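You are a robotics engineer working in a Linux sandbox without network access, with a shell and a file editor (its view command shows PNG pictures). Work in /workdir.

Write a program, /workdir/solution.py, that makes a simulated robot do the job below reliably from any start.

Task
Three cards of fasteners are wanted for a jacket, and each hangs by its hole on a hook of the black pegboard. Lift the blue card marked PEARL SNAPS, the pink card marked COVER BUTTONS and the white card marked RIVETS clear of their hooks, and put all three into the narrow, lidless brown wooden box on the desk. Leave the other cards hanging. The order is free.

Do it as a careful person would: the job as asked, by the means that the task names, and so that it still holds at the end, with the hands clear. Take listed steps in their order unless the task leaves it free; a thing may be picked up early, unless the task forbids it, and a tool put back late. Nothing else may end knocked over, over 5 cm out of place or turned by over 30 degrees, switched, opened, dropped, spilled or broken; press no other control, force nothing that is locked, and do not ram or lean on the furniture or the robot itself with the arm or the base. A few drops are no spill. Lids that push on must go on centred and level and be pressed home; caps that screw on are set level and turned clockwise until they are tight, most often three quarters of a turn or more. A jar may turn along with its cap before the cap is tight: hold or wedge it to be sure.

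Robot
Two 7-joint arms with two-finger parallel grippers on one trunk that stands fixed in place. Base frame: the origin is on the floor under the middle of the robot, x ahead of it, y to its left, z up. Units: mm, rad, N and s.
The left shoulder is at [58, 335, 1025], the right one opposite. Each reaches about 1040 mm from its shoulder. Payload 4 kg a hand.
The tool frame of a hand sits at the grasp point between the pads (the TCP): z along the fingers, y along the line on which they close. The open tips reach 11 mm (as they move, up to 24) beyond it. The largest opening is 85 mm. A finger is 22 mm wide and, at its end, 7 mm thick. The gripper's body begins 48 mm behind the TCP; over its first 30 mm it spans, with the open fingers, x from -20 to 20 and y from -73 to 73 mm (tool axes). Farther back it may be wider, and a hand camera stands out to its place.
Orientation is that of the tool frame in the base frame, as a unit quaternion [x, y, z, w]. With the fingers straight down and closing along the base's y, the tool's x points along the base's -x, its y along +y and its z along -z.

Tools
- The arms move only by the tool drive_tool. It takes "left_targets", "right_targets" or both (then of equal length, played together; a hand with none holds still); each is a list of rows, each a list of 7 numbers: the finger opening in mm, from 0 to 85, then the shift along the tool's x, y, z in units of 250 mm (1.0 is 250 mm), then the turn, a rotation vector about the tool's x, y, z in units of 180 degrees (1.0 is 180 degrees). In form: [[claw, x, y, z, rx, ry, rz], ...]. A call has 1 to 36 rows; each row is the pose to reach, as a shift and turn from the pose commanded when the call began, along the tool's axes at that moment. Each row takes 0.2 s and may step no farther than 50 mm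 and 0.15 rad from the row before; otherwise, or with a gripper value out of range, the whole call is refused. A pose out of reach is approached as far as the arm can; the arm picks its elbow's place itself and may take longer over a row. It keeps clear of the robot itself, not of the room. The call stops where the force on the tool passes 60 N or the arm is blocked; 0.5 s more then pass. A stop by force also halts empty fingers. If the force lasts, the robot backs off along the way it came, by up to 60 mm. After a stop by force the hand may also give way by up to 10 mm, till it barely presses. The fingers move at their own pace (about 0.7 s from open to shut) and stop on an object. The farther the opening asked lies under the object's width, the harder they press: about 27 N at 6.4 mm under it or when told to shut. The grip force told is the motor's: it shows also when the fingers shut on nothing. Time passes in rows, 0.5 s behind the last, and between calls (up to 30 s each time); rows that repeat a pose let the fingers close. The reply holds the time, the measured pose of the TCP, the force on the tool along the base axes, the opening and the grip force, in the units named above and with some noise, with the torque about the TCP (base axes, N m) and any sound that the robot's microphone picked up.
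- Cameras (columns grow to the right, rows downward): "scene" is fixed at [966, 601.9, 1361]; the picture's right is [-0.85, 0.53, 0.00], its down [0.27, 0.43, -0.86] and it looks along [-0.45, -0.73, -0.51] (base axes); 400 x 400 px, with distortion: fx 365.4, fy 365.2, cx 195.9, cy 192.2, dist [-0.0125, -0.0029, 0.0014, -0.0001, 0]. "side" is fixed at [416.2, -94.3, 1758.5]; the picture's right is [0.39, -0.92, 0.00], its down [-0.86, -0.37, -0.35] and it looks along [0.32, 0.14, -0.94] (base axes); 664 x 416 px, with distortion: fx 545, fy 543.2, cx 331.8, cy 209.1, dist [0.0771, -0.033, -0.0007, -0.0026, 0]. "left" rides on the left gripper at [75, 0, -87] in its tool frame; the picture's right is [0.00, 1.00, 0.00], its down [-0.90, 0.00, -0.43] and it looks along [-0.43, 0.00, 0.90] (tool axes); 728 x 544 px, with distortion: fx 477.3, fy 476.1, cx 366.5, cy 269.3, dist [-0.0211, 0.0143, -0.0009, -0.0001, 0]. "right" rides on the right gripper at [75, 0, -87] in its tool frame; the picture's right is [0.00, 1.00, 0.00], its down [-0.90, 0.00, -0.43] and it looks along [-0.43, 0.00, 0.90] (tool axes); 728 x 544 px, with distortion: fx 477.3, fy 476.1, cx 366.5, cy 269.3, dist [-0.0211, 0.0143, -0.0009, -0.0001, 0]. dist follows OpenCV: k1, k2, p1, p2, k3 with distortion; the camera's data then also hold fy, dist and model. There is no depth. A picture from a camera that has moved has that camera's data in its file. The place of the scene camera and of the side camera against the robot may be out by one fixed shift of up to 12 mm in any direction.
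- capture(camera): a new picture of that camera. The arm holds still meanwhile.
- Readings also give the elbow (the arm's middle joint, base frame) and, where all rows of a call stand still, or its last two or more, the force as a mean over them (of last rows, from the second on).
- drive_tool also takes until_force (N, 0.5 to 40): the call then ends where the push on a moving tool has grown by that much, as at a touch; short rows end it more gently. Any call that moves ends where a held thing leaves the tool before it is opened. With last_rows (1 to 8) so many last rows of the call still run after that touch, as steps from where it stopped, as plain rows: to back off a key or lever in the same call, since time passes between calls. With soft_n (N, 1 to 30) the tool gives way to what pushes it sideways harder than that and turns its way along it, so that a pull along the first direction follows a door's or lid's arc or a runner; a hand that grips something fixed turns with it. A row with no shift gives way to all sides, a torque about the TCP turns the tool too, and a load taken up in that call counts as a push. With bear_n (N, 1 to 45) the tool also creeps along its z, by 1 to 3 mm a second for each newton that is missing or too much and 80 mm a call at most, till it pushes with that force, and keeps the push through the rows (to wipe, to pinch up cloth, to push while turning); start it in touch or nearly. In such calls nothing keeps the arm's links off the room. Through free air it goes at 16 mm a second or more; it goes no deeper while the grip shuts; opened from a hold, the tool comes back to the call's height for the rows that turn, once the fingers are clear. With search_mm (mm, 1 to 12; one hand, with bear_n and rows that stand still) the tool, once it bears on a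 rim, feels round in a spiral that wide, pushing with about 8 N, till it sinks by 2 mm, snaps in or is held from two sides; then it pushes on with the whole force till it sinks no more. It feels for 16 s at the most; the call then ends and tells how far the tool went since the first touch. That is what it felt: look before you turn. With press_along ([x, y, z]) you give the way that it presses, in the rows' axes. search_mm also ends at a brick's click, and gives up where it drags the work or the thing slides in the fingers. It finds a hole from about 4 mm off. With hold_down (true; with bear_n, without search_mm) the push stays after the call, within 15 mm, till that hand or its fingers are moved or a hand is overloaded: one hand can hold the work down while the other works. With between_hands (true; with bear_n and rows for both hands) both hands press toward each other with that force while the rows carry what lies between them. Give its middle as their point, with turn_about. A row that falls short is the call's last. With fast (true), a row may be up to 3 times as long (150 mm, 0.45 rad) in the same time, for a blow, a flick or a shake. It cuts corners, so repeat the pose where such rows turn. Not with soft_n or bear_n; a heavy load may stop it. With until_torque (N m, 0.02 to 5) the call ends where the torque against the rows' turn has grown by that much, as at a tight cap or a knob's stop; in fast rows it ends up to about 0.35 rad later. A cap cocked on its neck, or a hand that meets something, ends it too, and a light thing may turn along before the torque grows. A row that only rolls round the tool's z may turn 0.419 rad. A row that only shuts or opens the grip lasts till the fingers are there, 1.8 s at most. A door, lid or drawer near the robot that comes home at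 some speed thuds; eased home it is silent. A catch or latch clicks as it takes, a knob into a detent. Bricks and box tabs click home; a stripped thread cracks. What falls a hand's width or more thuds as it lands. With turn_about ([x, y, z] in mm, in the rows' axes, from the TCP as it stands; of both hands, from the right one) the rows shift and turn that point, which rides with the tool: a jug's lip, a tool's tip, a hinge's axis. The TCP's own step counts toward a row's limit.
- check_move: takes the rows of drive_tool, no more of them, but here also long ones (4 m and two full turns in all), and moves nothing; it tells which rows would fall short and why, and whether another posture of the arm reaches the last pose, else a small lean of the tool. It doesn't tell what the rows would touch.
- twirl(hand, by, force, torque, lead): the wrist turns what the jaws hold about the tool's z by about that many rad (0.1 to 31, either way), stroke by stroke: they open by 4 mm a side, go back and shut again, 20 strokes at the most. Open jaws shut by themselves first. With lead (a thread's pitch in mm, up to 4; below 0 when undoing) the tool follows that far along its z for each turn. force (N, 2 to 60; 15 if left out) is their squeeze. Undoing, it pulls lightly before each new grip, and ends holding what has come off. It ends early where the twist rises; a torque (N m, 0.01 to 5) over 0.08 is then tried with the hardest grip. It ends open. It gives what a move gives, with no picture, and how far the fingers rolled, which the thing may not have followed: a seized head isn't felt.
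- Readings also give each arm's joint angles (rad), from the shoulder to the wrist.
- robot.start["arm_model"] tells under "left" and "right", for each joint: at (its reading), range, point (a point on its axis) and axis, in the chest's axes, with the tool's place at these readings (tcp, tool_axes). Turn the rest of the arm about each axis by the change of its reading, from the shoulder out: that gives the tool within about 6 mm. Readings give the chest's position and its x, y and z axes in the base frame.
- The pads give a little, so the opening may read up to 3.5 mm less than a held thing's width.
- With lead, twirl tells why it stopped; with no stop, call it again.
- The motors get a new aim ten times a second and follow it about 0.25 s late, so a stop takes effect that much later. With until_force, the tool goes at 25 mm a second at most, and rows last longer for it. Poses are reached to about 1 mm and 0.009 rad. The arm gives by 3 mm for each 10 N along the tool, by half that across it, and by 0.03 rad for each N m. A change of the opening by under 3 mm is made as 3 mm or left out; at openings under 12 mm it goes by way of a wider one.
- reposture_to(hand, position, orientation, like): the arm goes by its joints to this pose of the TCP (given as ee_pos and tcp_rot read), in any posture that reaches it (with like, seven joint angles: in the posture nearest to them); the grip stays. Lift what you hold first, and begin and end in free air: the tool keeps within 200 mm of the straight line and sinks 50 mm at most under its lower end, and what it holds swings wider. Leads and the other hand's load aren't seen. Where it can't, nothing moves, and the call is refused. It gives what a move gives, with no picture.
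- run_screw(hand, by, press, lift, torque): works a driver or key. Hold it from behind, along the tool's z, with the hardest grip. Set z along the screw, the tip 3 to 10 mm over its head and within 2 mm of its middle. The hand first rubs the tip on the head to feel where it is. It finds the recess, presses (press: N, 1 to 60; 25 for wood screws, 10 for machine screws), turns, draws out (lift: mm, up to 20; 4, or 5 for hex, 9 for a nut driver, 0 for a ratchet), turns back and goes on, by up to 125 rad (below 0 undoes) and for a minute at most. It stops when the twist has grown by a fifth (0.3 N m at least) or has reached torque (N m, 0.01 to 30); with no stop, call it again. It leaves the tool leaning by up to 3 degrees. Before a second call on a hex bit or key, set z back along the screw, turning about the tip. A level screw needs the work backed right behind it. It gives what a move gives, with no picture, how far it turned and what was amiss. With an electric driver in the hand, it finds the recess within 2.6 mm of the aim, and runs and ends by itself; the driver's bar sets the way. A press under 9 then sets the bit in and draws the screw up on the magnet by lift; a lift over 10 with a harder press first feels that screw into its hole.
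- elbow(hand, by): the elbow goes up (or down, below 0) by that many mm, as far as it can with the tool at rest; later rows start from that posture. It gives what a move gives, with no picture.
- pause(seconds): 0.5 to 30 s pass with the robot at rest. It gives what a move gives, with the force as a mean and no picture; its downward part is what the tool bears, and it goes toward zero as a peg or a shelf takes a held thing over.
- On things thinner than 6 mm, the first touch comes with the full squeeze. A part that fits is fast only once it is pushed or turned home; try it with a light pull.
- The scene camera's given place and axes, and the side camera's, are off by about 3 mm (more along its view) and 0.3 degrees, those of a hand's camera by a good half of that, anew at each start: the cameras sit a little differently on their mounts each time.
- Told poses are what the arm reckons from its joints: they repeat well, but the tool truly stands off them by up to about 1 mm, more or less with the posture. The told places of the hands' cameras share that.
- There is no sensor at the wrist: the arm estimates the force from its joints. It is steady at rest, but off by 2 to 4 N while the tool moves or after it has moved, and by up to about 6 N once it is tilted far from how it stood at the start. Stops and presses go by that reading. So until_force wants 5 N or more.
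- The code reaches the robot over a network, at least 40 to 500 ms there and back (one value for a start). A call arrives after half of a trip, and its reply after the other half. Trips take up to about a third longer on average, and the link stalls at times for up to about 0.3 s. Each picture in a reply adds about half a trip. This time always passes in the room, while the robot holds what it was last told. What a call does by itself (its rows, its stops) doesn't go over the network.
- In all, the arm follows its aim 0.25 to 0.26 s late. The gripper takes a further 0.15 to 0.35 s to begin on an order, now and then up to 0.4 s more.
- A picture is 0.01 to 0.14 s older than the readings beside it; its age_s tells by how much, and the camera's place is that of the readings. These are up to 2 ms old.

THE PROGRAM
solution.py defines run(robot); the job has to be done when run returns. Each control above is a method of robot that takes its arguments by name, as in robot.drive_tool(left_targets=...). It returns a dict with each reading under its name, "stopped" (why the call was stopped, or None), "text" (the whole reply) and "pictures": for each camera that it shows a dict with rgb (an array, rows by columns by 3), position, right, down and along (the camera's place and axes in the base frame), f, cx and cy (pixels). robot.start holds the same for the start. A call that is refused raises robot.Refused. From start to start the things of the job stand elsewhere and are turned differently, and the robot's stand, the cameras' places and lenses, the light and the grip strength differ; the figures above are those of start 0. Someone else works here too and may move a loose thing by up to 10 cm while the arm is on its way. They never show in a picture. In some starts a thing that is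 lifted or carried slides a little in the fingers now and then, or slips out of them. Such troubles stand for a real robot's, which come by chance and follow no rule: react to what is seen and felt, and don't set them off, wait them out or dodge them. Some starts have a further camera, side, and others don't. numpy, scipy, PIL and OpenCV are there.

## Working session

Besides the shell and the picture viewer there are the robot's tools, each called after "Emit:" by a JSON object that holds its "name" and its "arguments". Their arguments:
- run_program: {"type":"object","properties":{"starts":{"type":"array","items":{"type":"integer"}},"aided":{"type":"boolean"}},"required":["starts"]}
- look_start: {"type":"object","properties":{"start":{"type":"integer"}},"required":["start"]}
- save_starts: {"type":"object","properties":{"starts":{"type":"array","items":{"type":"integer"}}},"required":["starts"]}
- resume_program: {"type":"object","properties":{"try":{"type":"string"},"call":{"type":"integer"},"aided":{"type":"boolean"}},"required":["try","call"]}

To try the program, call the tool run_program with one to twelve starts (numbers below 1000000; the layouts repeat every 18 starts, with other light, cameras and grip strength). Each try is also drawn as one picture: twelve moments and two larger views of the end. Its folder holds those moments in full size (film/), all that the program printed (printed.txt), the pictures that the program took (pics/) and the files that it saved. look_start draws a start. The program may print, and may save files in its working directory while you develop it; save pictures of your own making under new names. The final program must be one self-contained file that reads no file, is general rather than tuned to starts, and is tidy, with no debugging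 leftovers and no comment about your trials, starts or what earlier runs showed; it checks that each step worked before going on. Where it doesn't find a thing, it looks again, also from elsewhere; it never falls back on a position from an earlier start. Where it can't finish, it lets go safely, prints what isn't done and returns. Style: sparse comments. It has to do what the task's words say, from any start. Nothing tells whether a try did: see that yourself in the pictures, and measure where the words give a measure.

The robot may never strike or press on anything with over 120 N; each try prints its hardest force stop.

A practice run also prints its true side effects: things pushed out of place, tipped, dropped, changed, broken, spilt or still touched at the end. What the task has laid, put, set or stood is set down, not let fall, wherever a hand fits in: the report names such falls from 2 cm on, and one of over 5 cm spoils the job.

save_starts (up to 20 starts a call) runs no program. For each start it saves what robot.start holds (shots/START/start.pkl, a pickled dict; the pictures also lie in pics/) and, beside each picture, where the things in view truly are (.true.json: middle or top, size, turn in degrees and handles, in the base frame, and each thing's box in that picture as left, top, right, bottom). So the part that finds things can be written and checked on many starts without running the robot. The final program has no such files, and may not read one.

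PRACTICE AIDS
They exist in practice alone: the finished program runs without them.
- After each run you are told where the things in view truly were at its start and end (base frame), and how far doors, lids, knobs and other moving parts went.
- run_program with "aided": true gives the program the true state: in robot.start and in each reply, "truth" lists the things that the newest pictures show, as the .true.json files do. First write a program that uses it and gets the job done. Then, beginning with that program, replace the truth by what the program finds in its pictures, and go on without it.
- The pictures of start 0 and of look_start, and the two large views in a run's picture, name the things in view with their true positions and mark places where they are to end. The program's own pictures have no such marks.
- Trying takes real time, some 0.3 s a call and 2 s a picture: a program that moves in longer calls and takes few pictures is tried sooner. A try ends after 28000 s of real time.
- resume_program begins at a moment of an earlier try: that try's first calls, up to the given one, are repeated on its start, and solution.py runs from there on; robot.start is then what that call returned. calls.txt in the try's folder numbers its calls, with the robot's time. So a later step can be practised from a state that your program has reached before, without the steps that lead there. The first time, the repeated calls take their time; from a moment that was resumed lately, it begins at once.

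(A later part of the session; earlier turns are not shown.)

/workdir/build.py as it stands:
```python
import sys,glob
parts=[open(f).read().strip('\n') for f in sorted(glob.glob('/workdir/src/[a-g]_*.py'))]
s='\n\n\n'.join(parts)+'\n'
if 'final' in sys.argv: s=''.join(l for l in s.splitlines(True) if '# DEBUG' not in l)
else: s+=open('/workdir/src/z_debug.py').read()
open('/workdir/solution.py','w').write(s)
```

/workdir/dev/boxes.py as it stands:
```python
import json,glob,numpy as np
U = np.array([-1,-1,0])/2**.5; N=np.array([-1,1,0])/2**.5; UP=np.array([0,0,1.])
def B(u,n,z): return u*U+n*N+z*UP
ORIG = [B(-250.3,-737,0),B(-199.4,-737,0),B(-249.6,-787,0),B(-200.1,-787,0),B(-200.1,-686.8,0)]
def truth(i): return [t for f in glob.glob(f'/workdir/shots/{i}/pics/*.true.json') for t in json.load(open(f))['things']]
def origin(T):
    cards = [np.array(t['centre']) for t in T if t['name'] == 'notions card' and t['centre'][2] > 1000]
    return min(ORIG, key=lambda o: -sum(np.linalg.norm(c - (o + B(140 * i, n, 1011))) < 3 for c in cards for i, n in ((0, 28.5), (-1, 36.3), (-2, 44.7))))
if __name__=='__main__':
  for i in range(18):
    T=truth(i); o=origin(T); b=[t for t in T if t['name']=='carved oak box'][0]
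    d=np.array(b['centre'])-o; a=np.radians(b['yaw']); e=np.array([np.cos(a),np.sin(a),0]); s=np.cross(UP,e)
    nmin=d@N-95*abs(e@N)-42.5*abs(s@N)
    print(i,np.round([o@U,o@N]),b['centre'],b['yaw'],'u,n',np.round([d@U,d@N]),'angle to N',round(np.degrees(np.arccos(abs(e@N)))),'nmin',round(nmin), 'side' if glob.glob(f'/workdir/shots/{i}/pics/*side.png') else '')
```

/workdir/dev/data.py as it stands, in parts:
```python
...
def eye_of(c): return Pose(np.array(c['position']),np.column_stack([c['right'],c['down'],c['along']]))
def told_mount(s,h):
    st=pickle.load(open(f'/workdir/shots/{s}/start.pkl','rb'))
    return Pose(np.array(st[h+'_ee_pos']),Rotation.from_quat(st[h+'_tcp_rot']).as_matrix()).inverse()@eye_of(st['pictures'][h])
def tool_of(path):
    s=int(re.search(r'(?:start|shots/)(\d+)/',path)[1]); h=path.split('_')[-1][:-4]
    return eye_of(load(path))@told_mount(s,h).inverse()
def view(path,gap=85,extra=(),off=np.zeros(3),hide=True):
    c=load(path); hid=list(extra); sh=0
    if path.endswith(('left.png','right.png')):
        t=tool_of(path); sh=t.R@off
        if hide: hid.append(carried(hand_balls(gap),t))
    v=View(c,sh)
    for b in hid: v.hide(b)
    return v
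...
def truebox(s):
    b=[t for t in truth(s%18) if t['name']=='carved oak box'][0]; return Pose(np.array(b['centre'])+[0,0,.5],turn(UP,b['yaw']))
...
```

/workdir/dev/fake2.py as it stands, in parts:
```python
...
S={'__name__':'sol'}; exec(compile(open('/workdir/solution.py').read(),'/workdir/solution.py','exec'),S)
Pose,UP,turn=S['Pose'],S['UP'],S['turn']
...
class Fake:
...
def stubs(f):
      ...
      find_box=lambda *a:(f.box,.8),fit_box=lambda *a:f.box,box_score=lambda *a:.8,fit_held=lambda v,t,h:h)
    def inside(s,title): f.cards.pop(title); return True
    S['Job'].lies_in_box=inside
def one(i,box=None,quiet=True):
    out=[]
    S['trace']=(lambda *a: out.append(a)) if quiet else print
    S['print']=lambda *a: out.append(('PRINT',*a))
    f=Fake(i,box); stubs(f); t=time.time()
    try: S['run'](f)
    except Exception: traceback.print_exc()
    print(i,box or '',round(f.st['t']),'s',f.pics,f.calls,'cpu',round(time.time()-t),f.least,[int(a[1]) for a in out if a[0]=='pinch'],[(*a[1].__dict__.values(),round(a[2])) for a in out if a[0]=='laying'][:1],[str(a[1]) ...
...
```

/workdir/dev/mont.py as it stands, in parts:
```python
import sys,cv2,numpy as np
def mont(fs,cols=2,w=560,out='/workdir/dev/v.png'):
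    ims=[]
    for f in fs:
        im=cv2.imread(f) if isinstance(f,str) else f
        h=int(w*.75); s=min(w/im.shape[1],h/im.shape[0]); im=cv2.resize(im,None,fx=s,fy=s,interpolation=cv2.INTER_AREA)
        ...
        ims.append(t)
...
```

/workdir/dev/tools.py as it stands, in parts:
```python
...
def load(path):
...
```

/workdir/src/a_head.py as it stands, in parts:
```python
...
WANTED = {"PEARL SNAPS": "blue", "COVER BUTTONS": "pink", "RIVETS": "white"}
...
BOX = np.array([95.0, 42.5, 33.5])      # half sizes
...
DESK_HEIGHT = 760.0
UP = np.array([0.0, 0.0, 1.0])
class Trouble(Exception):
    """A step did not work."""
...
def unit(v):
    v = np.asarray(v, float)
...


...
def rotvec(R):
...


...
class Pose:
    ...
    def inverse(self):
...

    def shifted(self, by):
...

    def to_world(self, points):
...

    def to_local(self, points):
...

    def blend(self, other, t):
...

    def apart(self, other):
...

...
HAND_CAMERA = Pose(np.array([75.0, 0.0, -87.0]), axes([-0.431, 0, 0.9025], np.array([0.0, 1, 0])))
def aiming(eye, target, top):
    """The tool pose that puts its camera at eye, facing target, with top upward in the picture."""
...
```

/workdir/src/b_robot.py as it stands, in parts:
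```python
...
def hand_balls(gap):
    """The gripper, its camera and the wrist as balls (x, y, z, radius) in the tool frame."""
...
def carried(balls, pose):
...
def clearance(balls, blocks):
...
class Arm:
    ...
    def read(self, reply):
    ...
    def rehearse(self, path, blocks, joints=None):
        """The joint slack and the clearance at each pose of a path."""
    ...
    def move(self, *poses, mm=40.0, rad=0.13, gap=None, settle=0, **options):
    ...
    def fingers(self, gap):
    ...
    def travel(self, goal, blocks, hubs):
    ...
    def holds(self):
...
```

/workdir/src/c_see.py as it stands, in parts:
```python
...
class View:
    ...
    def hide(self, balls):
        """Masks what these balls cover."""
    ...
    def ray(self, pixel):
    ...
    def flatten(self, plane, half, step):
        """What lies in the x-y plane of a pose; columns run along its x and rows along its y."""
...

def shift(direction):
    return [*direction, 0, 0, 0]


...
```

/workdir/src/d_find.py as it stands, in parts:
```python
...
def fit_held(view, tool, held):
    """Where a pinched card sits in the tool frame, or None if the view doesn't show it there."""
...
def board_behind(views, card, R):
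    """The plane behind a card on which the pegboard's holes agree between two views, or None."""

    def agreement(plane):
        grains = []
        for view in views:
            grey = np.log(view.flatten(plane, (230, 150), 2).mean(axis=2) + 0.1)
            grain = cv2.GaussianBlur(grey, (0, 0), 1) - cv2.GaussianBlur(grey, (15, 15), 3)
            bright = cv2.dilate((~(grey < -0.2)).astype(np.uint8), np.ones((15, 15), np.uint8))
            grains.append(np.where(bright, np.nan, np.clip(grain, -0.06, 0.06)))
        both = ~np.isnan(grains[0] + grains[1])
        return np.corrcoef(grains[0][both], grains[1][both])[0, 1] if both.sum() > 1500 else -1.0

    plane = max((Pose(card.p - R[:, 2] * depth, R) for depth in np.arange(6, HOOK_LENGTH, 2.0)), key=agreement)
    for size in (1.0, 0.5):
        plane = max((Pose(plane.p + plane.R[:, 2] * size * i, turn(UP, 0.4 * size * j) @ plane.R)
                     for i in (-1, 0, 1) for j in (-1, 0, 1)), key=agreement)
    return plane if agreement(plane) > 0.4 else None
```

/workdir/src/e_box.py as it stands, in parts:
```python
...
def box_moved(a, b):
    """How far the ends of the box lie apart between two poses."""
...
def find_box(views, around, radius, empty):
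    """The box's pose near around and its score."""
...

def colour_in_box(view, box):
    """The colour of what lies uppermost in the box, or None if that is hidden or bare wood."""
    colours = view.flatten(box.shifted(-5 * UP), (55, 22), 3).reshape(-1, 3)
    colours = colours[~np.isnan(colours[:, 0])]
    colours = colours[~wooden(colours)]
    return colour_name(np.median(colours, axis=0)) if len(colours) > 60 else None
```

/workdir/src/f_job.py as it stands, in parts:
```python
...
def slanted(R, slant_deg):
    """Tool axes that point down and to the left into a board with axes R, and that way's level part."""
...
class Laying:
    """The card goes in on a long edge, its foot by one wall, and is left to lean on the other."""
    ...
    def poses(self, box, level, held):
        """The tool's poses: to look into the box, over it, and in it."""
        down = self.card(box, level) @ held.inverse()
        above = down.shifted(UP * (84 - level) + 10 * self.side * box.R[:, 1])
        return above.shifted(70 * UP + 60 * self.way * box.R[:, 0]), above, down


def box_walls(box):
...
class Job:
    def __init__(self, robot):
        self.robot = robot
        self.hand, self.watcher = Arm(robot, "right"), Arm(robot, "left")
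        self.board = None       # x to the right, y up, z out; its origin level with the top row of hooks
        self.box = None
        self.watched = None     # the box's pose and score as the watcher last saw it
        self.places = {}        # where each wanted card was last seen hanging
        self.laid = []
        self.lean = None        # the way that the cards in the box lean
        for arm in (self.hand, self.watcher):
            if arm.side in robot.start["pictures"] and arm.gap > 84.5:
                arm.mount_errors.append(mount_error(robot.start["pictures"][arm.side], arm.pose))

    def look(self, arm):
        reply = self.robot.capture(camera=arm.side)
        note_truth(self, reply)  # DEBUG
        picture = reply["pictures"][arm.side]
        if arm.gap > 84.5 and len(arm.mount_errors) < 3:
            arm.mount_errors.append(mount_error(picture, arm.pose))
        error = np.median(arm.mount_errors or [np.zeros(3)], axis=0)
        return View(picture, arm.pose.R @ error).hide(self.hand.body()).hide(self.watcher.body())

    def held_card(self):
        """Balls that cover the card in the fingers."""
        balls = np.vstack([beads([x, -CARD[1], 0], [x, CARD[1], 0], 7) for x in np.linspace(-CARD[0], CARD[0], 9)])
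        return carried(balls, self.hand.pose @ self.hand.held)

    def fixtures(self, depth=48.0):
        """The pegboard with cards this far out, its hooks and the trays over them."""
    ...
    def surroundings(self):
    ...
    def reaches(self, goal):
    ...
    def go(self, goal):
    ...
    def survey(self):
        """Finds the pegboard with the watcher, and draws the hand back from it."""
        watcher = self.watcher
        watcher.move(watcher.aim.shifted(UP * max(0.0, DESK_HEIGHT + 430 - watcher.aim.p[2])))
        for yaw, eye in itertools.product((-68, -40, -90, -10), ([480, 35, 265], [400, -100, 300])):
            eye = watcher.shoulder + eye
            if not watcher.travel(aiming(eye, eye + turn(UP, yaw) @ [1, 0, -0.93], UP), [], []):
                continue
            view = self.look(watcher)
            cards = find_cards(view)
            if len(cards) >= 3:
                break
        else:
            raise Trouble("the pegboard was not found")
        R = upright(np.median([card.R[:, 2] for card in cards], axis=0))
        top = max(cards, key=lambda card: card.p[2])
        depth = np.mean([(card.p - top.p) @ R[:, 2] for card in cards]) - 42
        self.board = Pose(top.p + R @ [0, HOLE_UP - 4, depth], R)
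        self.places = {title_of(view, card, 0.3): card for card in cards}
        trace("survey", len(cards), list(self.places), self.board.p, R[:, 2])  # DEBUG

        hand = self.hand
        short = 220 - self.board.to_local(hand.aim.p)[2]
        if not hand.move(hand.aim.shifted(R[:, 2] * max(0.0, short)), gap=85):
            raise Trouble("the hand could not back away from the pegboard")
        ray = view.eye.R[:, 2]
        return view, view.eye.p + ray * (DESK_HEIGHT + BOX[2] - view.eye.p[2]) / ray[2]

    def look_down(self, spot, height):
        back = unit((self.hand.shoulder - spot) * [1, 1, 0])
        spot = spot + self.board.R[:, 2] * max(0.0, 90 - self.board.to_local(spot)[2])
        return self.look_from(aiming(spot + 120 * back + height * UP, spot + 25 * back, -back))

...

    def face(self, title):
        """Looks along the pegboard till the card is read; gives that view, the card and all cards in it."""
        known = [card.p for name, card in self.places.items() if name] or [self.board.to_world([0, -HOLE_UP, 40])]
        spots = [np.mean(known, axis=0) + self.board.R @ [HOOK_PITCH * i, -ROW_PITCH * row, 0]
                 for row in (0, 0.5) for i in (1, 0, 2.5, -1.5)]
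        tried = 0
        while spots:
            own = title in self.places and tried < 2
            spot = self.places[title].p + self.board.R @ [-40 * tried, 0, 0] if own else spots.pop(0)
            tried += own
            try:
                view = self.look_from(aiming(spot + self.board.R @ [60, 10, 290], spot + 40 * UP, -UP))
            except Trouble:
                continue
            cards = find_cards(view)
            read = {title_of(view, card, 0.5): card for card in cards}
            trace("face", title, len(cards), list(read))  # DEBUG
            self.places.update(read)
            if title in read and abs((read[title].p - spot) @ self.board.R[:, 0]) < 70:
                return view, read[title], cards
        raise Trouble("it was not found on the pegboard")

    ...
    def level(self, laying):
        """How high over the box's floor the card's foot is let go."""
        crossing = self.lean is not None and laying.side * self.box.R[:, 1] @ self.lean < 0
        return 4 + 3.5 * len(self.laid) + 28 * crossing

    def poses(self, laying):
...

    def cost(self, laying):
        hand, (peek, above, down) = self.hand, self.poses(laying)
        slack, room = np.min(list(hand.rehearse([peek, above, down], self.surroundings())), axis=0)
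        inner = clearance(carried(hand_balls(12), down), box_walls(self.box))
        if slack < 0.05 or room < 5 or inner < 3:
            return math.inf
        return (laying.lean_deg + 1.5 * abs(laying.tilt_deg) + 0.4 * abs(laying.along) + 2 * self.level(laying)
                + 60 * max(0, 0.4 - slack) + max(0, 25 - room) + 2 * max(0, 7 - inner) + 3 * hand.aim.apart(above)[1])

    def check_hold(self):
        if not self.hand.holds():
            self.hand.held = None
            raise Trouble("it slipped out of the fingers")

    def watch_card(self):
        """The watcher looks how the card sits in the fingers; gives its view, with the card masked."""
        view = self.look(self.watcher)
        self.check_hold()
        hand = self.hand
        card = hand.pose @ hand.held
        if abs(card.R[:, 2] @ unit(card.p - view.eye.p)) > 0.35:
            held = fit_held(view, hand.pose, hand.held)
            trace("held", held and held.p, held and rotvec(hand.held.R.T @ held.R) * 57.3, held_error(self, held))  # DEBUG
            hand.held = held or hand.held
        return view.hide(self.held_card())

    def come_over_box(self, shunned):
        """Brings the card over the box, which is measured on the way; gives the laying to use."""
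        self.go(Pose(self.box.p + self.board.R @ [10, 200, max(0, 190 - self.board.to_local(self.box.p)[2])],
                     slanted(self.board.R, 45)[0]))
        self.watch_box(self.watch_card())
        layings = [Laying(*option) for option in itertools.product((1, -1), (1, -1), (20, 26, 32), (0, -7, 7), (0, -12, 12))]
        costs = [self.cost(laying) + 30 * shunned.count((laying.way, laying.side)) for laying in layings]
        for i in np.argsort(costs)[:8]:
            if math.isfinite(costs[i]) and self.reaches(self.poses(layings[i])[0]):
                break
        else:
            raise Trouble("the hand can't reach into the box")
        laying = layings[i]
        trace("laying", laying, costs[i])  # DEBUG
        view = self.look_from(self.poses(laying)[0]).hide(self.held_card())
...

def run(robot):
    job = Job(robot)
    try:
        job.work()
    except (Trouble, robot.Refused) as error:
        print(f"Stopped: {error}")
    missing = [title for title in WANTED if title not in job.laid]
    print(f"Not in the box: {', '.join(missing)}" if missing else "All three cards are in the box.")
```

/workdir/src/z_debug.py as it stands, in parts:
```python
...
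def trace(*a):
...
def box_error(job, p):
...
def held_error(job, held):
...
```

```bash
cd /workdir && ls runs/011_start25/pics/*.png | xargs -n1 basename | tr '\n' ' '; ls runs/011_start18/pics/*.png | xargs -n1 basename | tr '\n' ' '; A=($(ls runs/011_start25/pics/*.png | grep -v 000_)); Bq=($(ls runs/011_start18/pics/*.png | grep -v 000_)); python3 dev/mont.py 3 520 ${A[4]} ${A[5]} ${A[6]} ${Bq[5]} ${Bq[6]} ${Bq[7]} ${Bq[17]} ${Bq[18]} ${Bq[19]}; head -32 runs/011_start25/log.txt | cut -c1-180 | grep -v ' pic '
```

```text
000_left.png 000_right.png 000_scene.png 000_side.png 004_left.png 010_right.png 016_right.png 018_right.png 030_left.png 033_right.png 035_left.png 038_left.png 041_right.png 043_left.png 046_left.png 048_right.png 051_left.png 054_right.png 056_left.png 059_right.png 061_left.png 064_right.png 068_right.png 071_right.png 000_left.png 000_right.png 000_scene.png 000_side.png 004_left.png 009_right.png 011_right.png 017_right.png 019_right.png 031_left.png 035_right.png 037_left.png 044_right.png 049_right.png 051_right.png 063_left.png 067_right.png 069_left.png 075_right.png 081_right.png 083_right.png 094_left.png 098_right.png 100_left.png 104_left.png 108_right.png 110_left.png 114_left.png 117_right.png 120_left.png 123_left.png 127_right.png 129_left.png 133_left.png 136_right.png 138_left.png 142_left.png 145_right.png 148_left.png    0 left 1.6 [ 445.4  115.6 1190. ] off 0.6 0.003 [ 0.17  0.38 -0.59  0.98  0.22  1.83  2.47] sw 0.33 [ 0.4 -0.1 -1.6] 85.2 0.1 
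   1 left 5.8 [ 562.2  308.7 1192.5] off 0.6 0.001 [-0.76  0.45 -0.28  1.53 -1.13  1.52  1.97] sw 0.16 [-1.1  1.9  0.8] 85.2 0.2 
   5 survey 5 [None, 'RIVETS', 'COVER BUTTONS', 'PEARL SNAPS'] [ 825.3  -142.81 1062.48] [-0.71  0.7   0.  ]
   5 right 12.0 [ 188.1 -475.2 1225.1] off 1.0 0.004 [-0.64 -0.26  0.13  1.49  0.04  1.9  -2.37] sw 0.11 [ 0.7 -0.7 -0.3] 85.2 0.1 
   6 box guess [728.53 -38.95 793.5 ] 0.74
   6 right 18.3 [ 497.4 -140.4 1034.1] off 1.7 0.006 [ 0.07  0.09 -0.37  1.99  0.09  0.48 -0.88] sw 0.06 [-1.   0.6  0.6] 85.2 0.1 
   6 right 20.1 [623.8 -84.6 979.5] off 1.3 0.002 [ 0.27  0.41 -0.18  1.87  0.6   0.13 -0.57] sw 0.10 [-0.8  1.   0.5] 85.2 0.0 
   6 box [729.7  -37.36 793.5 ] 0.77 ('err', array([ 1.71, -0.5 , -0.15]))
   6 left 22.1 [ 677.5  283.1 1180. ] off 0.3 0.005 [-0.47  0.82 -0.23  0.79 -0.99  1.7   1.66] sw 0.22 [-1.   1.6  3.3] 85.2 0.1 
   6 right 23.7 [623.4 -84.1 979.7] off 1.4 0.004 [ 0.28  0.41 -0.17  1.88  0.6   0.12 -0.58] sw 0.10 [-0.5  1.8  0.8] 85.2 0.0 
   6 right 28.7 [ 447.  -209.1 1066. ] off 1.3 0.003 [1.51 0.33 0.53 2.22 1.24 1.18 0.7 ] sw -0.17 [-1.2  0.6 -0.1] 85.2 0.1 
   9 face PEARL SNAPS 3 ['COVER BUTTONS', 'PEARL SNAPS', None]
   9 right 33.4 [ 490.6 -295.5 1056. ] off 1.1 0.005 [ 1.22 -0.09  0.7   2.44  1.75  0.66  0.95] sw 0.09 [ 0.  -0.5  1.7] 85.2 0.0 
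  10 card [ 607.22 -321.76 1011.79] [ 0.   -1.01  0.  ] [-0.22  0.   31.  ] [-0.72  0.7   0.  ] ('err', array([-1.74,  0.79,  1.42]))
  10 pinch 54 [-10.42 -10.42  -9.75  -8.41  -8.09  -5.45  -1.87   2.01   5.5    5.5 ]
  10 right 36.5 [ 525.2 -229.7 1005.1] off 1.4 0.002 [1.25 0.28 0.7  2.33 1.78 0.57 0.63] sw -0.19 [-1.  -0.6 -1. ] 85.2 0.1 
  10 right 38.1 [ 557.9 -304.2  994.4] off 0.7 0.004 [0.91 0.29 0.65 2.38 2.3  0.49 0.31] sw -0.18 [-0.6  0.3  0.8] 85.2 0.1 
  10 right 40.9 [ 596.9 -309.2  993.1] off 1.2 0.003 [0.58 0.31 0.46 2.32 2.75 0.46 0.08] sw -0.13 [-0.6 -0.7 -0.7] 85.2 0.1 
  10 right 45.4 [ 572.5 -316.6 1001.3] off 0.8 0.003 [0.49 0.23 0.41 2.39 2.89 0.47 0.05] sw -0.08 [-0.2 -0.1 -1. ] 9.6 0.2 
  10 right 46.8 [ 571.1 -315.5 1001.4] off 1.5 0.005 [0.48 0.22 0.4  2.4  2.91 0.46 0.04] sw -0.08 [-3.2  1.2  0.6] 3.1 30.4 
  10 right 49.5 [ 544.7 -288.7 1004.3] off 1.1 0.003 [0.67 0.18 0.44 2.45 2.63 0.49 0.22] sw -0.07 [ 0.  -0.6 -0.3] 2.9 30.9 
  10 right 50.8 [ 523.5 -227.  1003.8] off 0.7 0.003 [0.92 0.19 0.42 2.43 2.19 0.57 0.45] sw -0.07 [-0.5  0.8  0.1] 2.9 30.9 
  11 right 53.2 [687.9  -9.8 994.1] off 1.0 0.006 [0.98 0.65 0.42 1.68 1.49 0.35 1.08] sw -0.24 [0.3 0.2 0.1] 2.9 30.9 
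  11 held [-28.98   0.    24.83] [-0.    0.   -1.72] ('true', array([-27.45,  -1.74,  25.42]))
  11 box watched [734.3    1.57 793.5 ] 0.57 39.88 ('err', array([40.92, -0.31,  0.26]))
  12 laying Laying(way=-1, side=1, lean_deg=26, tilt_deg=7, along=0) 63.43
  12 right 58.3 [712.6 -40.4 994.5] off 1.2 0.005 [ 0.03  0.7  -0.52  1.31  0.16  0.59  1.11] sw 0.38 [-0.4  0.9  0. ] 2.9 30.6 
```

View /workdir/dev/v.png

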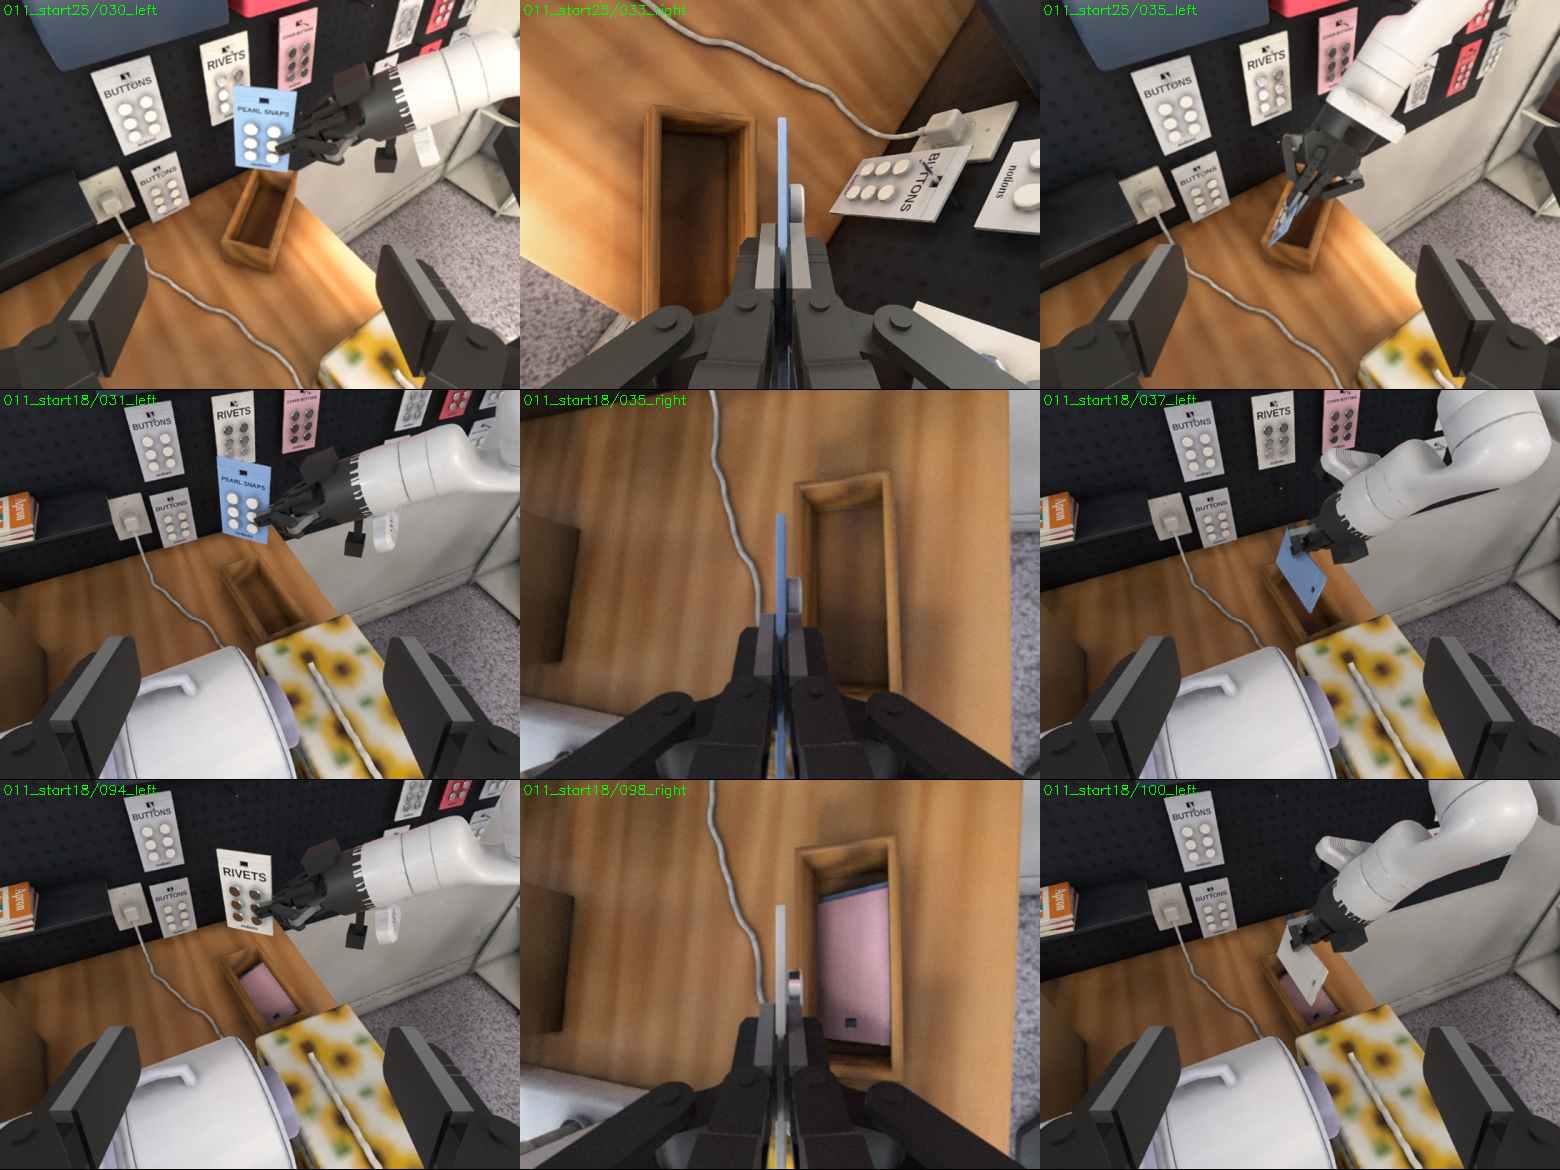

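```bash
cd /workdir && cat > dev/e13.py <<'E'
exec(open('/workdir/dev/data.py').read())
def grain(view, plane, half):
    grey = np.log(view.flatten(plane, half, 1.5).mean(axis=2) + 0.15)
    return cv2.GaussianBlur(grey, (3, 3), 1) - cv2.GaussianBlur(grey, (9, 9), 3)
def likeness(before, now, box, shift=(0,0,0)):
    plane=box.shifted(UP * BOX[2])
    a, b = grain(before, plane, BOX[:2] + 12), grain(now, plane.shifted(box.R@shift), BOX[:2] + 12)
    out=[]
    for part in np.array_split(np.arange(a.shape[1]), 4):
        x,y=np.clip(a[:,part],-.1,.1),np.clip(b[:,part],-.1,.1); ok=~np.isnan(x+y)
        out.append(np.corrcoef(x[ok],y[ok])[0,1] if ok.sum()>300 else np.nan)
    return np.array(out)
np.set_printoptions(precision=2)
import os
def lv(run,n,tool,held=True):
    f=f'runs/{run}/pics/{n:03d}_left.png'; v=view(f)
    return v
def masked(run,n):
    # tool pose of the right hand from calls
    return view(f'runs/{run}/pics/{n:03d}_left.png')
for run,s,pairs in (('011_start18',0,[(31,37),(63,69),(94,100),(94,104),(31,63)]),('011_start25',7,[(30,35),(30,38),(30,43)])):
    b=truebox(s)
    for i,j in pairs:
        A,Bv=masked(run,i),masked(run,j)
        print(run,i,j,likeness(A,Bv,b),'shifted',likeness(A,Bv,b,(10,0,0)),likeness(A,Bv,b,(40,0,0)),likeness(A,Bv,b,(0,5,0)),likeness(A,Bv,b,(3,0,0)))
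E
python3 dev/e13.py
```

```text
Traceback (most recent call last):
  File "/workdir/dev/e13.py", line 24, in <module>
    A,Bv=masked(run,i),masked(run,j)
         ~~~~~~^^^^^^^
  File "/workdir/dev/e13.py", line 20, in masked
    return view(f'runs/{run}/pics/{n:03d}_left.png')
  File "<string>", line 20, in view
  File "<string>", line 16, in tool_of
  File "<string>", line 12, in told_mount
FileNotFoundError: [Errno 2] No such file or directory: '/workdir/shots/18/start.pkl'
```

```bash
cd /workdir && python3 - <<'E'
p='dev/data.py'; s=open(p).read()
s=s.replace("    return eye_of(load(path))@told_mount(s,h).inverse()","    return eye_of(load(path))@(told_mount(s,h) if s<18 else HAND_CAMERA).inverse()")
open(p,'w').write(s)
E
python3 dev/e13.py
```

```text
011_start18 31 37 [0.98 0.48 0.45 0.25] shifted [0.22 0.43 0.34 0.15] [ 0.15  0.44  0.15 -0.17] [ 0.6  -0.03 -0.12  0.06] [0.52 0.48 0.43 0.2 ]
011_start18 63 69 [0.97 0.36 0.42 0.24] shifted [0.22 0.26 0.09 0.17] [ 0.13  0.13  0.05 -0.13] [ 0.59 -0.08  0.04  0.14] [0.41 0.33 0.3  0.19]
011_start18 94 100 [0.97 0.44 0.43 0.22] shifted [0.29 0.35 0.1  0.18] [0.16 0.08 0.02 0.02] [ 0.5  -0.19  0.02  0.12] [0.51 0.41 0.34 0.17]
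011_start18 94 104 [0.99 0.99 0.99 0.97] shifted [0.27 0.96 0.16 0.19] [ 0.31  0.61  0.04 -0.07] [ 0.5  -0.36  0.16  0.16] [0.56 0.98 0.74 0.68]
011_start18 31 63 [0.76 0.3  0.4  0.95] shifted [0.16 0.26 0.28 0.26] [ 0.09  0.19  0.24 -0.01] [ 0.54 -0.14 -0.15  0.17] [0.28 0.29 0.37 0.69]
011_start25 30 35 [0.02 0.25 0.51 0.63] shifted [0.12 0.26 0.55 0.08] [0.06 0.38 0.39 0.13] [-0.08 -0.09 -0.15  0.12] [0.07 0.27 0.53 0.45]
011_start25 30 38 [0.01 0.75 0.98 0.98] shifted [0.01 0.7  0.95 0.25] [0.29 0.8  0.71 0.16] [ 0.02 -0.2  -0.36  0.22] [0.03 0.76 0.97 0.72]
011_start25 30 43 [0.   0.22 0.48 0.64] shifted [0.12 0.26 0.52 0.08] [0.03 0.36 0.38 0.11] [-0.07 -0.11 -0.14  0.13] [0.04 0.25 0.5  0.46]
```

```bash
cd /workdir && python3 - <<'E'
p='src/c_see.py'; s=open(p).read()
s=s.replace('''def shift(direction):''','''def likeness(views, plane, half, step, darker=math.inf):
    """How alike two views show the fine pattern of a plane, up to 1; only of its parts darker than that."""
    grains = []
    for view in views:
        grey = view.flatten(plane, half, step).mean(axis=2)
        level = np.log(grey + 0.1)
        grain = cv2.GaussianBlur(level, (5, 5), 1) - cv2.GaussianBlur(level, (13, 13), 3)
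        unfit = cv2.dilate((~(grey < darker)).astype(np.uint8), np.ones((13, 13), np.uint8))
        grains.append(np.where(unfit, np.nan, np.clip(grain, -0.06, 0.06)))
    both = ~np.isnan(grains[0] + grains[1])
    return np.corrcoef(grains[0][both], grains[1][both])[0, 1] if both.mean() > 0.05 and both.sum() > 250 else -1.0


def shift(direction):''')
open(p,'w').write(s)
p='src/d_find.py'; s=open(p).read()
a=s.index('\n    def agreement(plane):'); b=s.index('    plane = max((Pose(card.p - R')
s=s[:a]+'''    def agreement(plane):
        return likeness(views, plane, (230, 150), 2, 0.72)

'''+s[b:]
open(p,'w').write(s)
p='src/e_box.py'; s=open(p).read()
s=s.replace('''def colour_in_box(''','''def box_unmoved(before, now, box):
    """Whether two views from one place show an end of the box just the same."""
    ends = [Pose(box.to_world([s * (BOX[0] - 15), 0, BOX[2]]), box.R) for s in (-1, 1)]
    trace("unmoved?", *[likeness([before, now], end, (36, 60), 1.5) for end in ends])  # DEBUG
    return max(likeness([before, now], end, (36, 60), 1.5) for end in ends) > 0.75


def colour_in_box(''')
open(p,'w').write(s)

p='src/f_job.py'; s=open(p).read()
s=s.replace('''        """The tool's poses: to look into the box, over it, and in it."""
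        down = self.card(box, level) @ held.inverse()
        above = down.shifted(UP * (84 - level) + 10 * self.side * box.R[:, 1])
        return above.shifted(70 * UP + 60 * self.way * box.R[:, 0]), above, down
''','''        """The tool's poses over the box and in it."""
        down = self.card(box, level) @ held.inverse()
        return down.shifted(UP * (90 - level) + 10 * self.side * box.R[:, 1]), down
''')
s=s.replace('''        self.box = None
        self.watched = None     # the box's pose and score as the watcher last saw it
''','''        self.boxes = []         # the box's pose each time that it was measured
        self.watched = None     # the watcher's view at the last of those times
''')
s=s.replace('''    def look(self, arm):''','''    @property
    def box(self):
        return self.boxes[-1]

    def look(self, arm):''')
a=s.index('    def look_down(self'); b=s.index('    def face(self')
s=s[:a]+'''    def look_down(self, spot, rise):
        """Both cameras look at a spot on the desk, the hand's from above; gives the hand's view."""
        back = unit((self.hand.shoulder - spot) * [1, 1, 0])
        eye = spot + 120 * back + rise * UP
        eye += self.board.R[:, 2] * max(0.0, 190 - self.board.to_local(eye)[2])
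        self.go(aiming(eye, spot + 50 * back, -back))
        post = aiming((self.watcher.aim @ HAND_CAMERA).p, spot + 70 * UP, UP)
        if self.watcher.aim.apart(post)[1] > 0.12:
            self.watcher.travel(post, self.fixtures(), [])
        self.watched = self.look(self.watcher).hide(self.held_card())
        return self.look(self.hand).hide(self.held_card())

    def measure_box(self, near, sure):
        """Finds the box from above: at near if sure of that, else on the desk around it."""
        empty = self.lean is None
        spots = [(near, True)] * sure + [(near + self.board.R[:, 0] * x, False) for x in (0, 180, -150)]
        for _ in range(7):
            if not spots:
                break
            spot, close = spots.pop(0)
            try:
                view = self.look_down(spot, 360 if close else 480)
            except Trouble:
                continue
            box, score = find_box([view], spot, 130 if close else 240, empty)
            trace("box", close, box.p, score, box_error(self, box))  # DEBUG
            if score > 0.55 and close and np.linalg.norm(box.p - spot) < 35:
                self.boxes.append(box)
                return view
            if score > 0.45 and (not close or np.linalg.norm(box.p - spot) > 15):
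                spots.insert(0, (box.p, True))
        raise Trouble("the wooden box was not found")

'''+s[b:]
s=s.replace('''        """Balls that cover the card in the fingers."""
''','''        """Balls that cover the card in the fingers, if there is one."""
        if self.hand.held is None:
            return np.empty((0, 4))
''')
s=s.replace('''        ray = view.eye.R[:, 2]
        return view, view.eye.p + ray * (DESK_HEIGHT + BOX[2] - view.eye.p[2]) / ray[2]
''','''        ray = view.eye.R[:, 2]
        ahead = view.eye.p + ray * (DESK_HEIGHT + BOX[2] - view.eye.p[2]) / ray[2]
        box, score = find_box([view], ahead, 280, True)
        trace("box guess", box.p, score)  # DEBUG
        self.measure_box(box.p if score > 0.4 else ahead, score > 0.4)
''')
s=s.replace('"""Finds the pegboard with the watcher, and draws the hand back from it."""','"""Finds the pegboard with the watcher, draws the hand back from it, and finds the box."""')
a=s.index('    def cost(self, laying):'); b=s.index('def run(robot):')
s=s[:a]+'''    def cost(self, laying):
        hand, (above, down) = self.hand, self.poses(laying)
        slack, room = np.min(list(hand.rehearse([above, down], self.surroundings())), axis=0)
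        inner = clearance(carried(hand_balls(12), down), box_walls(self.box))
        if slack < 0.05 or room < 5 or inner < 3:
            return math.inf
        return (laying.lean_deg + 1.5 * abs(laying.tilt_deg) + 0.4 * abs(laying.along) + 2 * self.level(laying)
                + 60 * max(0, 0.4 - slack) + max(0, 25 - room) + 2 * max(0, 7 - inner) + 3 * hand.aim.apart(above)[1])

    def come_over_box(self, shunned=()):
        """Brings the card over the box in the best way that the arm can reach, and gives that way."""
        layings = [Laying(*option)
                   for option in itertools.product((1, -1), (1, -1), (20, 26, 32), (0, -7, 7), (0, -12, 12))]
        costs = [self.cost(laying) + 30 * shunned.count(laying) for laying in layings]
        for i in np.argsort(costs)[:12]:
            above = self.poses(layings[i])[0]
            if math.isfinite(costs[i]) and self.reaches(above):
                trace("laying", layings[i], costs[i])  # DEBUG
                self.go(above)
                return layings[i]
        raise Trouble("the hand can't reach into the box")

    def watch(self):
        """The watcher sees how the card sits in the fingers, and whether the box still stands where it did."""
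        hand = self.hand
        if not hand.holds():
            raise Trouble("it slipped out of the fingers")
        view = self.look(self.watcher)
        card = hand.pose @ hand.held
        if abs(card.R[:, 2] @ unit(card.p - view.eye.p)) > 0.35:
            held = fit_held(view, hand.pose, hand.held)
            trace("held", held and held.p, held and rotvec(hand.held.R.T @ held.R) * 57.3, held_error(self, held))  # DEBUG
            hand.held = held or hand.held
        return box_unmoved(self.watched, view.hide(self.held_card()), self.box)

    def lower(self, laying):
        """Lowers the card and lets it go; False if it met something on the way, and then it is lifted again."""
        hand, (above, down) = self.hand, self.poses(laying)
        hand.move(above, down.blend(above, 0.12), down, mm=5, until_force=8)
        if hand.pose.p[2] - down.p[2] > 12 and hand.holds():
            hand.move(above, mm=12)
            return False
        self.lean = laying.side * self.box.R[:, 1]
        self.let_go()
        return True

    def let_go(self):
        hand = self.hand
        upward = (hand.aim @ hand.held).R[:, 0]
        hand.held = None
        hand.fingers(12)
        hand.move(hand.aim.shifted(35 * upward), mm=4)
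        hand.move(hand.aim.shifted(25 * upward + 60 * UP), mm=25)

    def lay(self):
        out = max(0.0, 190 - self.board.to_local(self.box.p)[2])
        self.go(Pose(self.box.p + self.board.R @ [10, 235, out], slanted(self.board.R, 45)[0]))
        stands, false_alarms, shunned = self.watch(), 0, []
        for _ in range(5):
            if not stands:
                self.measure_box(self.box.p, True)
                false_alarms = (false_alarms + 1) * (box_moved(*self.boxes[-2:]) < 10)
            laying = self.come_over_box(shunned)
            stands = self.watch() or false_alarms > 1
            if stands:
                if self.lower(laying):
                    return
                shunned.append(laying)
                stands = False
        raise Trouble("it did not go into the box")

    def set_down(self):
        """Gives a card up where the box stands or stood, which is clear of other things."""
        for box in self.boxes[::-1]:
            self.boxes.append(box)
            try:
                laying = self.come_over_box()
            except Trouble:
                continue
            self.hand.move(self.poses(laying)[1], mm=5, until_force=8)
            self.let_go()
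            return

    def bring(self, title):
        """Takes one card to the box, and sees that it lies there."""
        hand = self.hand
        for attempt in range(5):
            try:
                if hand.held is None:
                    self.fetch(title)
                self.lay()
                break
            except Trouble as error:
                trace("bring trouble", error)  # DEBUG
                if not hand.holds():
                    hand.held = None
                if attempt == 4:
                    if hand.held is not None:
                        self.set_down()
                    raise
        hand.fingers(85)
        views = self.measure_box(self.box.p, True), self.watched
        trace("inside", title, [colour_in_box(view, self.box) for view in views])  # DEBUG
        if all(colour_in_box(view, self.box) != WANTED[title] for view in views):
            raise Trouble("it was let go, but is not seen in the box")
        self.laid.append(title)

    def work(self):
        self.survey()
        for title in WANTED:
            try:
                self.bring(title)
            except Trouble as error:
                print(f"{title}: {error}")
            if self.hand.held is not None:
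                return


'''+s[b:]
s=s.replace("crossing = self.lean is not None and laying.side * self.box.R[:, 1] @ self.lean < 0","crossing = self.lean is not None and laying.side * self.box.R[:, 1] @ self.lean < 0")
open(p,'w').write(s)
p='dev/fake2.py'; s=open(p).read()
s=s.replace('''    def inside(s,title): f.cards.pop(title); return True
    S['Job'].lies_in_box=inside
''','''    def colour(v,b): return f.last
    S.update(colour_in_box=colour,box_unmoved=lambda *a:True)
    if 'fetch0' not in S: S['fetch0']=S['Job'].fetch
    def fetch(s,title):
        S['fetch0'](s,title); f.cards.pop(title); f.last=S['WANTED'][title]
    S['Job'].fetch=fetch
''')
open(p,'w').write(s)
E
python3 build.py; (python3 dev/fake2.py q 0 1 2 3 4 5 6 7 8 > /tmp/a.txt & python3 dev/fake2.py q 9 10 11 12 13 14 15 16 17 > /tmp/b.txt; wait); cat /tmp/a.txt /tmp/b.txt | cut -c1-200
```

```text
0  142 s 21 62 cpu 6 {'sew': 36, 'mach': 81, 'board': 8, 'tray': 9, 'nb': 7, 'slack': 0.2} [52, 46, 40] [(-1, -1, 20, 0, 0, 35)] ['All three cards are in the box.']
1  146 s 21 62 cpu 7 {'sew': 122, 'mach': 91, 'board': 8, 'tray': 9, 'nb': 7, 'slack': 0.14} [52, 46, 40] [(-1, -1, 20, 0, 0, 34)] ['All three cards are in the box.']
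2  132 s 21 60 cpu 6 {'sew': 102, 'mach': 104, 'board': 8, 'tray': 9, 'nb': 7, 'slack': 0.16} [52, 46, 40] [(-1, 1, 20, 0, 0, 38)] ['All three cards are in the box.']
3  140 s 21 61 cpu 7 {'sew': 63, 'mach': 104, 'board': 8, 'tray': 9, 'nb': 7, 'slack': 0.19} [52, 46, 40] [(-1, -1, 20, 0, 0, 35)] ['All three cards are in the box.']
4  147 s 21 62 cpu 6 {'sew': 100, 'mach': 71, 'board': 8, 'tray': 9, 'nb': 7, 'slack': 0.14} [52, 46, 40] [(1, 1, 20, 0, 0, 41)] ['All three cards are in the box.']
5  141 s 21 62 cpu 6 {'sew': 101, 'mach': 60, 'board': 8, 'tray': 9, 'nb': 7, 'slack': 0.08} [52, 46, 40] [(1, 1, 20, 0, 0, 36)] ['All three cards are in the box.']
6  142 s 21 62 cpu 7 {'sew': 111, 'mach': 91, 'board': 8, 'tray': 9, 'nb': 7, 'slack': 0.25} [52, 46, 40] [(1, 1, 20, 0, 0, 35)] ['All three cards are in the box.']
7  150 s 21 62 cpu 7 {'sew': 100, 'mach': 88, 'board': 8, 'tray': 9, 'nb': 7, 'slack': 0.08} [52, 46, 40] [(1, 1, 26, -7, 0, 58)] ['All three cards are in the box.']
8  144 s 21 62 cpu 6 {'sew': 25, 'mach': 91, 'board': 8, 'tray': 9, 'nb': 7, 'slack': 0.14} [52, 46, 40] [(1, 1, 20, 0, 0, 35)] ['All three cards are in the box.']
9  140 s 21 62 cpu 5 {'sew': 43, 'mach': 104, 'board': 8, 'tray': 9, 'nb': 7, 'slack': 0.19} [52, 46, 40] [(1, 1, 20, 0, 0, 37)] ['All three cards are in the box.']
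10  131 s 21 60 cpu 6 {'sew': 122, 'mach': 87, 'board': 8, 'tray': 9, 'nb': 7, 'slack': 0.14} [52, 46, 40] [(-1, 1, 32, 7, 0, 74)] ['All three cards are in the box.']
11  141 s 21 62 cpu 6 {'sew': 102, 'mach': 91, 'board': 8, 'tray': 9, 'nb': 7, 'slack': 0.14} [52, 46, 40] [(-1, -1, 20, 0, 0, 35)] ['All three cards are in the box.']
12  131 s 21 59 cpu 6 {'sew': 119, 'mach': 91, 'board': 8, 'tray': 9, 'nb': 7, 'slack': 0.14} [52, 46, 40] [(1, -1, 20, 0, 0, 36)] ['All three cards are in the box.']
13  133 s 21 60 cpu 6 {'sew': 81, 'mach': 99, 'board': 8, 'tray': 9, 'nb': 7, 'slack': 0.21} [52, 46, 40] [(-1, 1, 20, 0, 0, 33)] ['All three cards are in the box.']
14  147 s 21 62 cpu 6 {'sew': 64, 'mach': 96, 'board': 8, 'tray': 9, 'nb': 7, 'slack': 0.19} [52, 46, 40] [(-1, -1, 20, 0, 0, 34)] ['All three cards are in the box.']
15  135 s 21 62 cpu 6 {'sew': 121, 'mach': 91, 'board': 8, 'tray': 9, 'nb': 7, 'slack': 0.14} [52, 46, 40] [(1, -1, 20, 0, 0, 37)] ['All three cards are in the box.']
16  141 s 21 63 cpu 6 {'sew': 122, 'mach': 91, 'board': 8, 'tray': 9, 'nb': 7, 'slack': 0.26} [52, 46, 40] [(-1, -1, 20, 0, 0, 36)] ['All three cards are in the box.']
17  146 s 21 62 cpu 6 {'sew': 99, 'mach': 88, 'board': 8, 'tray': 9, 'nb': 7, 'slack': 0.08} [52, 46, 40] [(1, 1, 20, 0, 0, 34)] ['All three cards are in the box.']
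```

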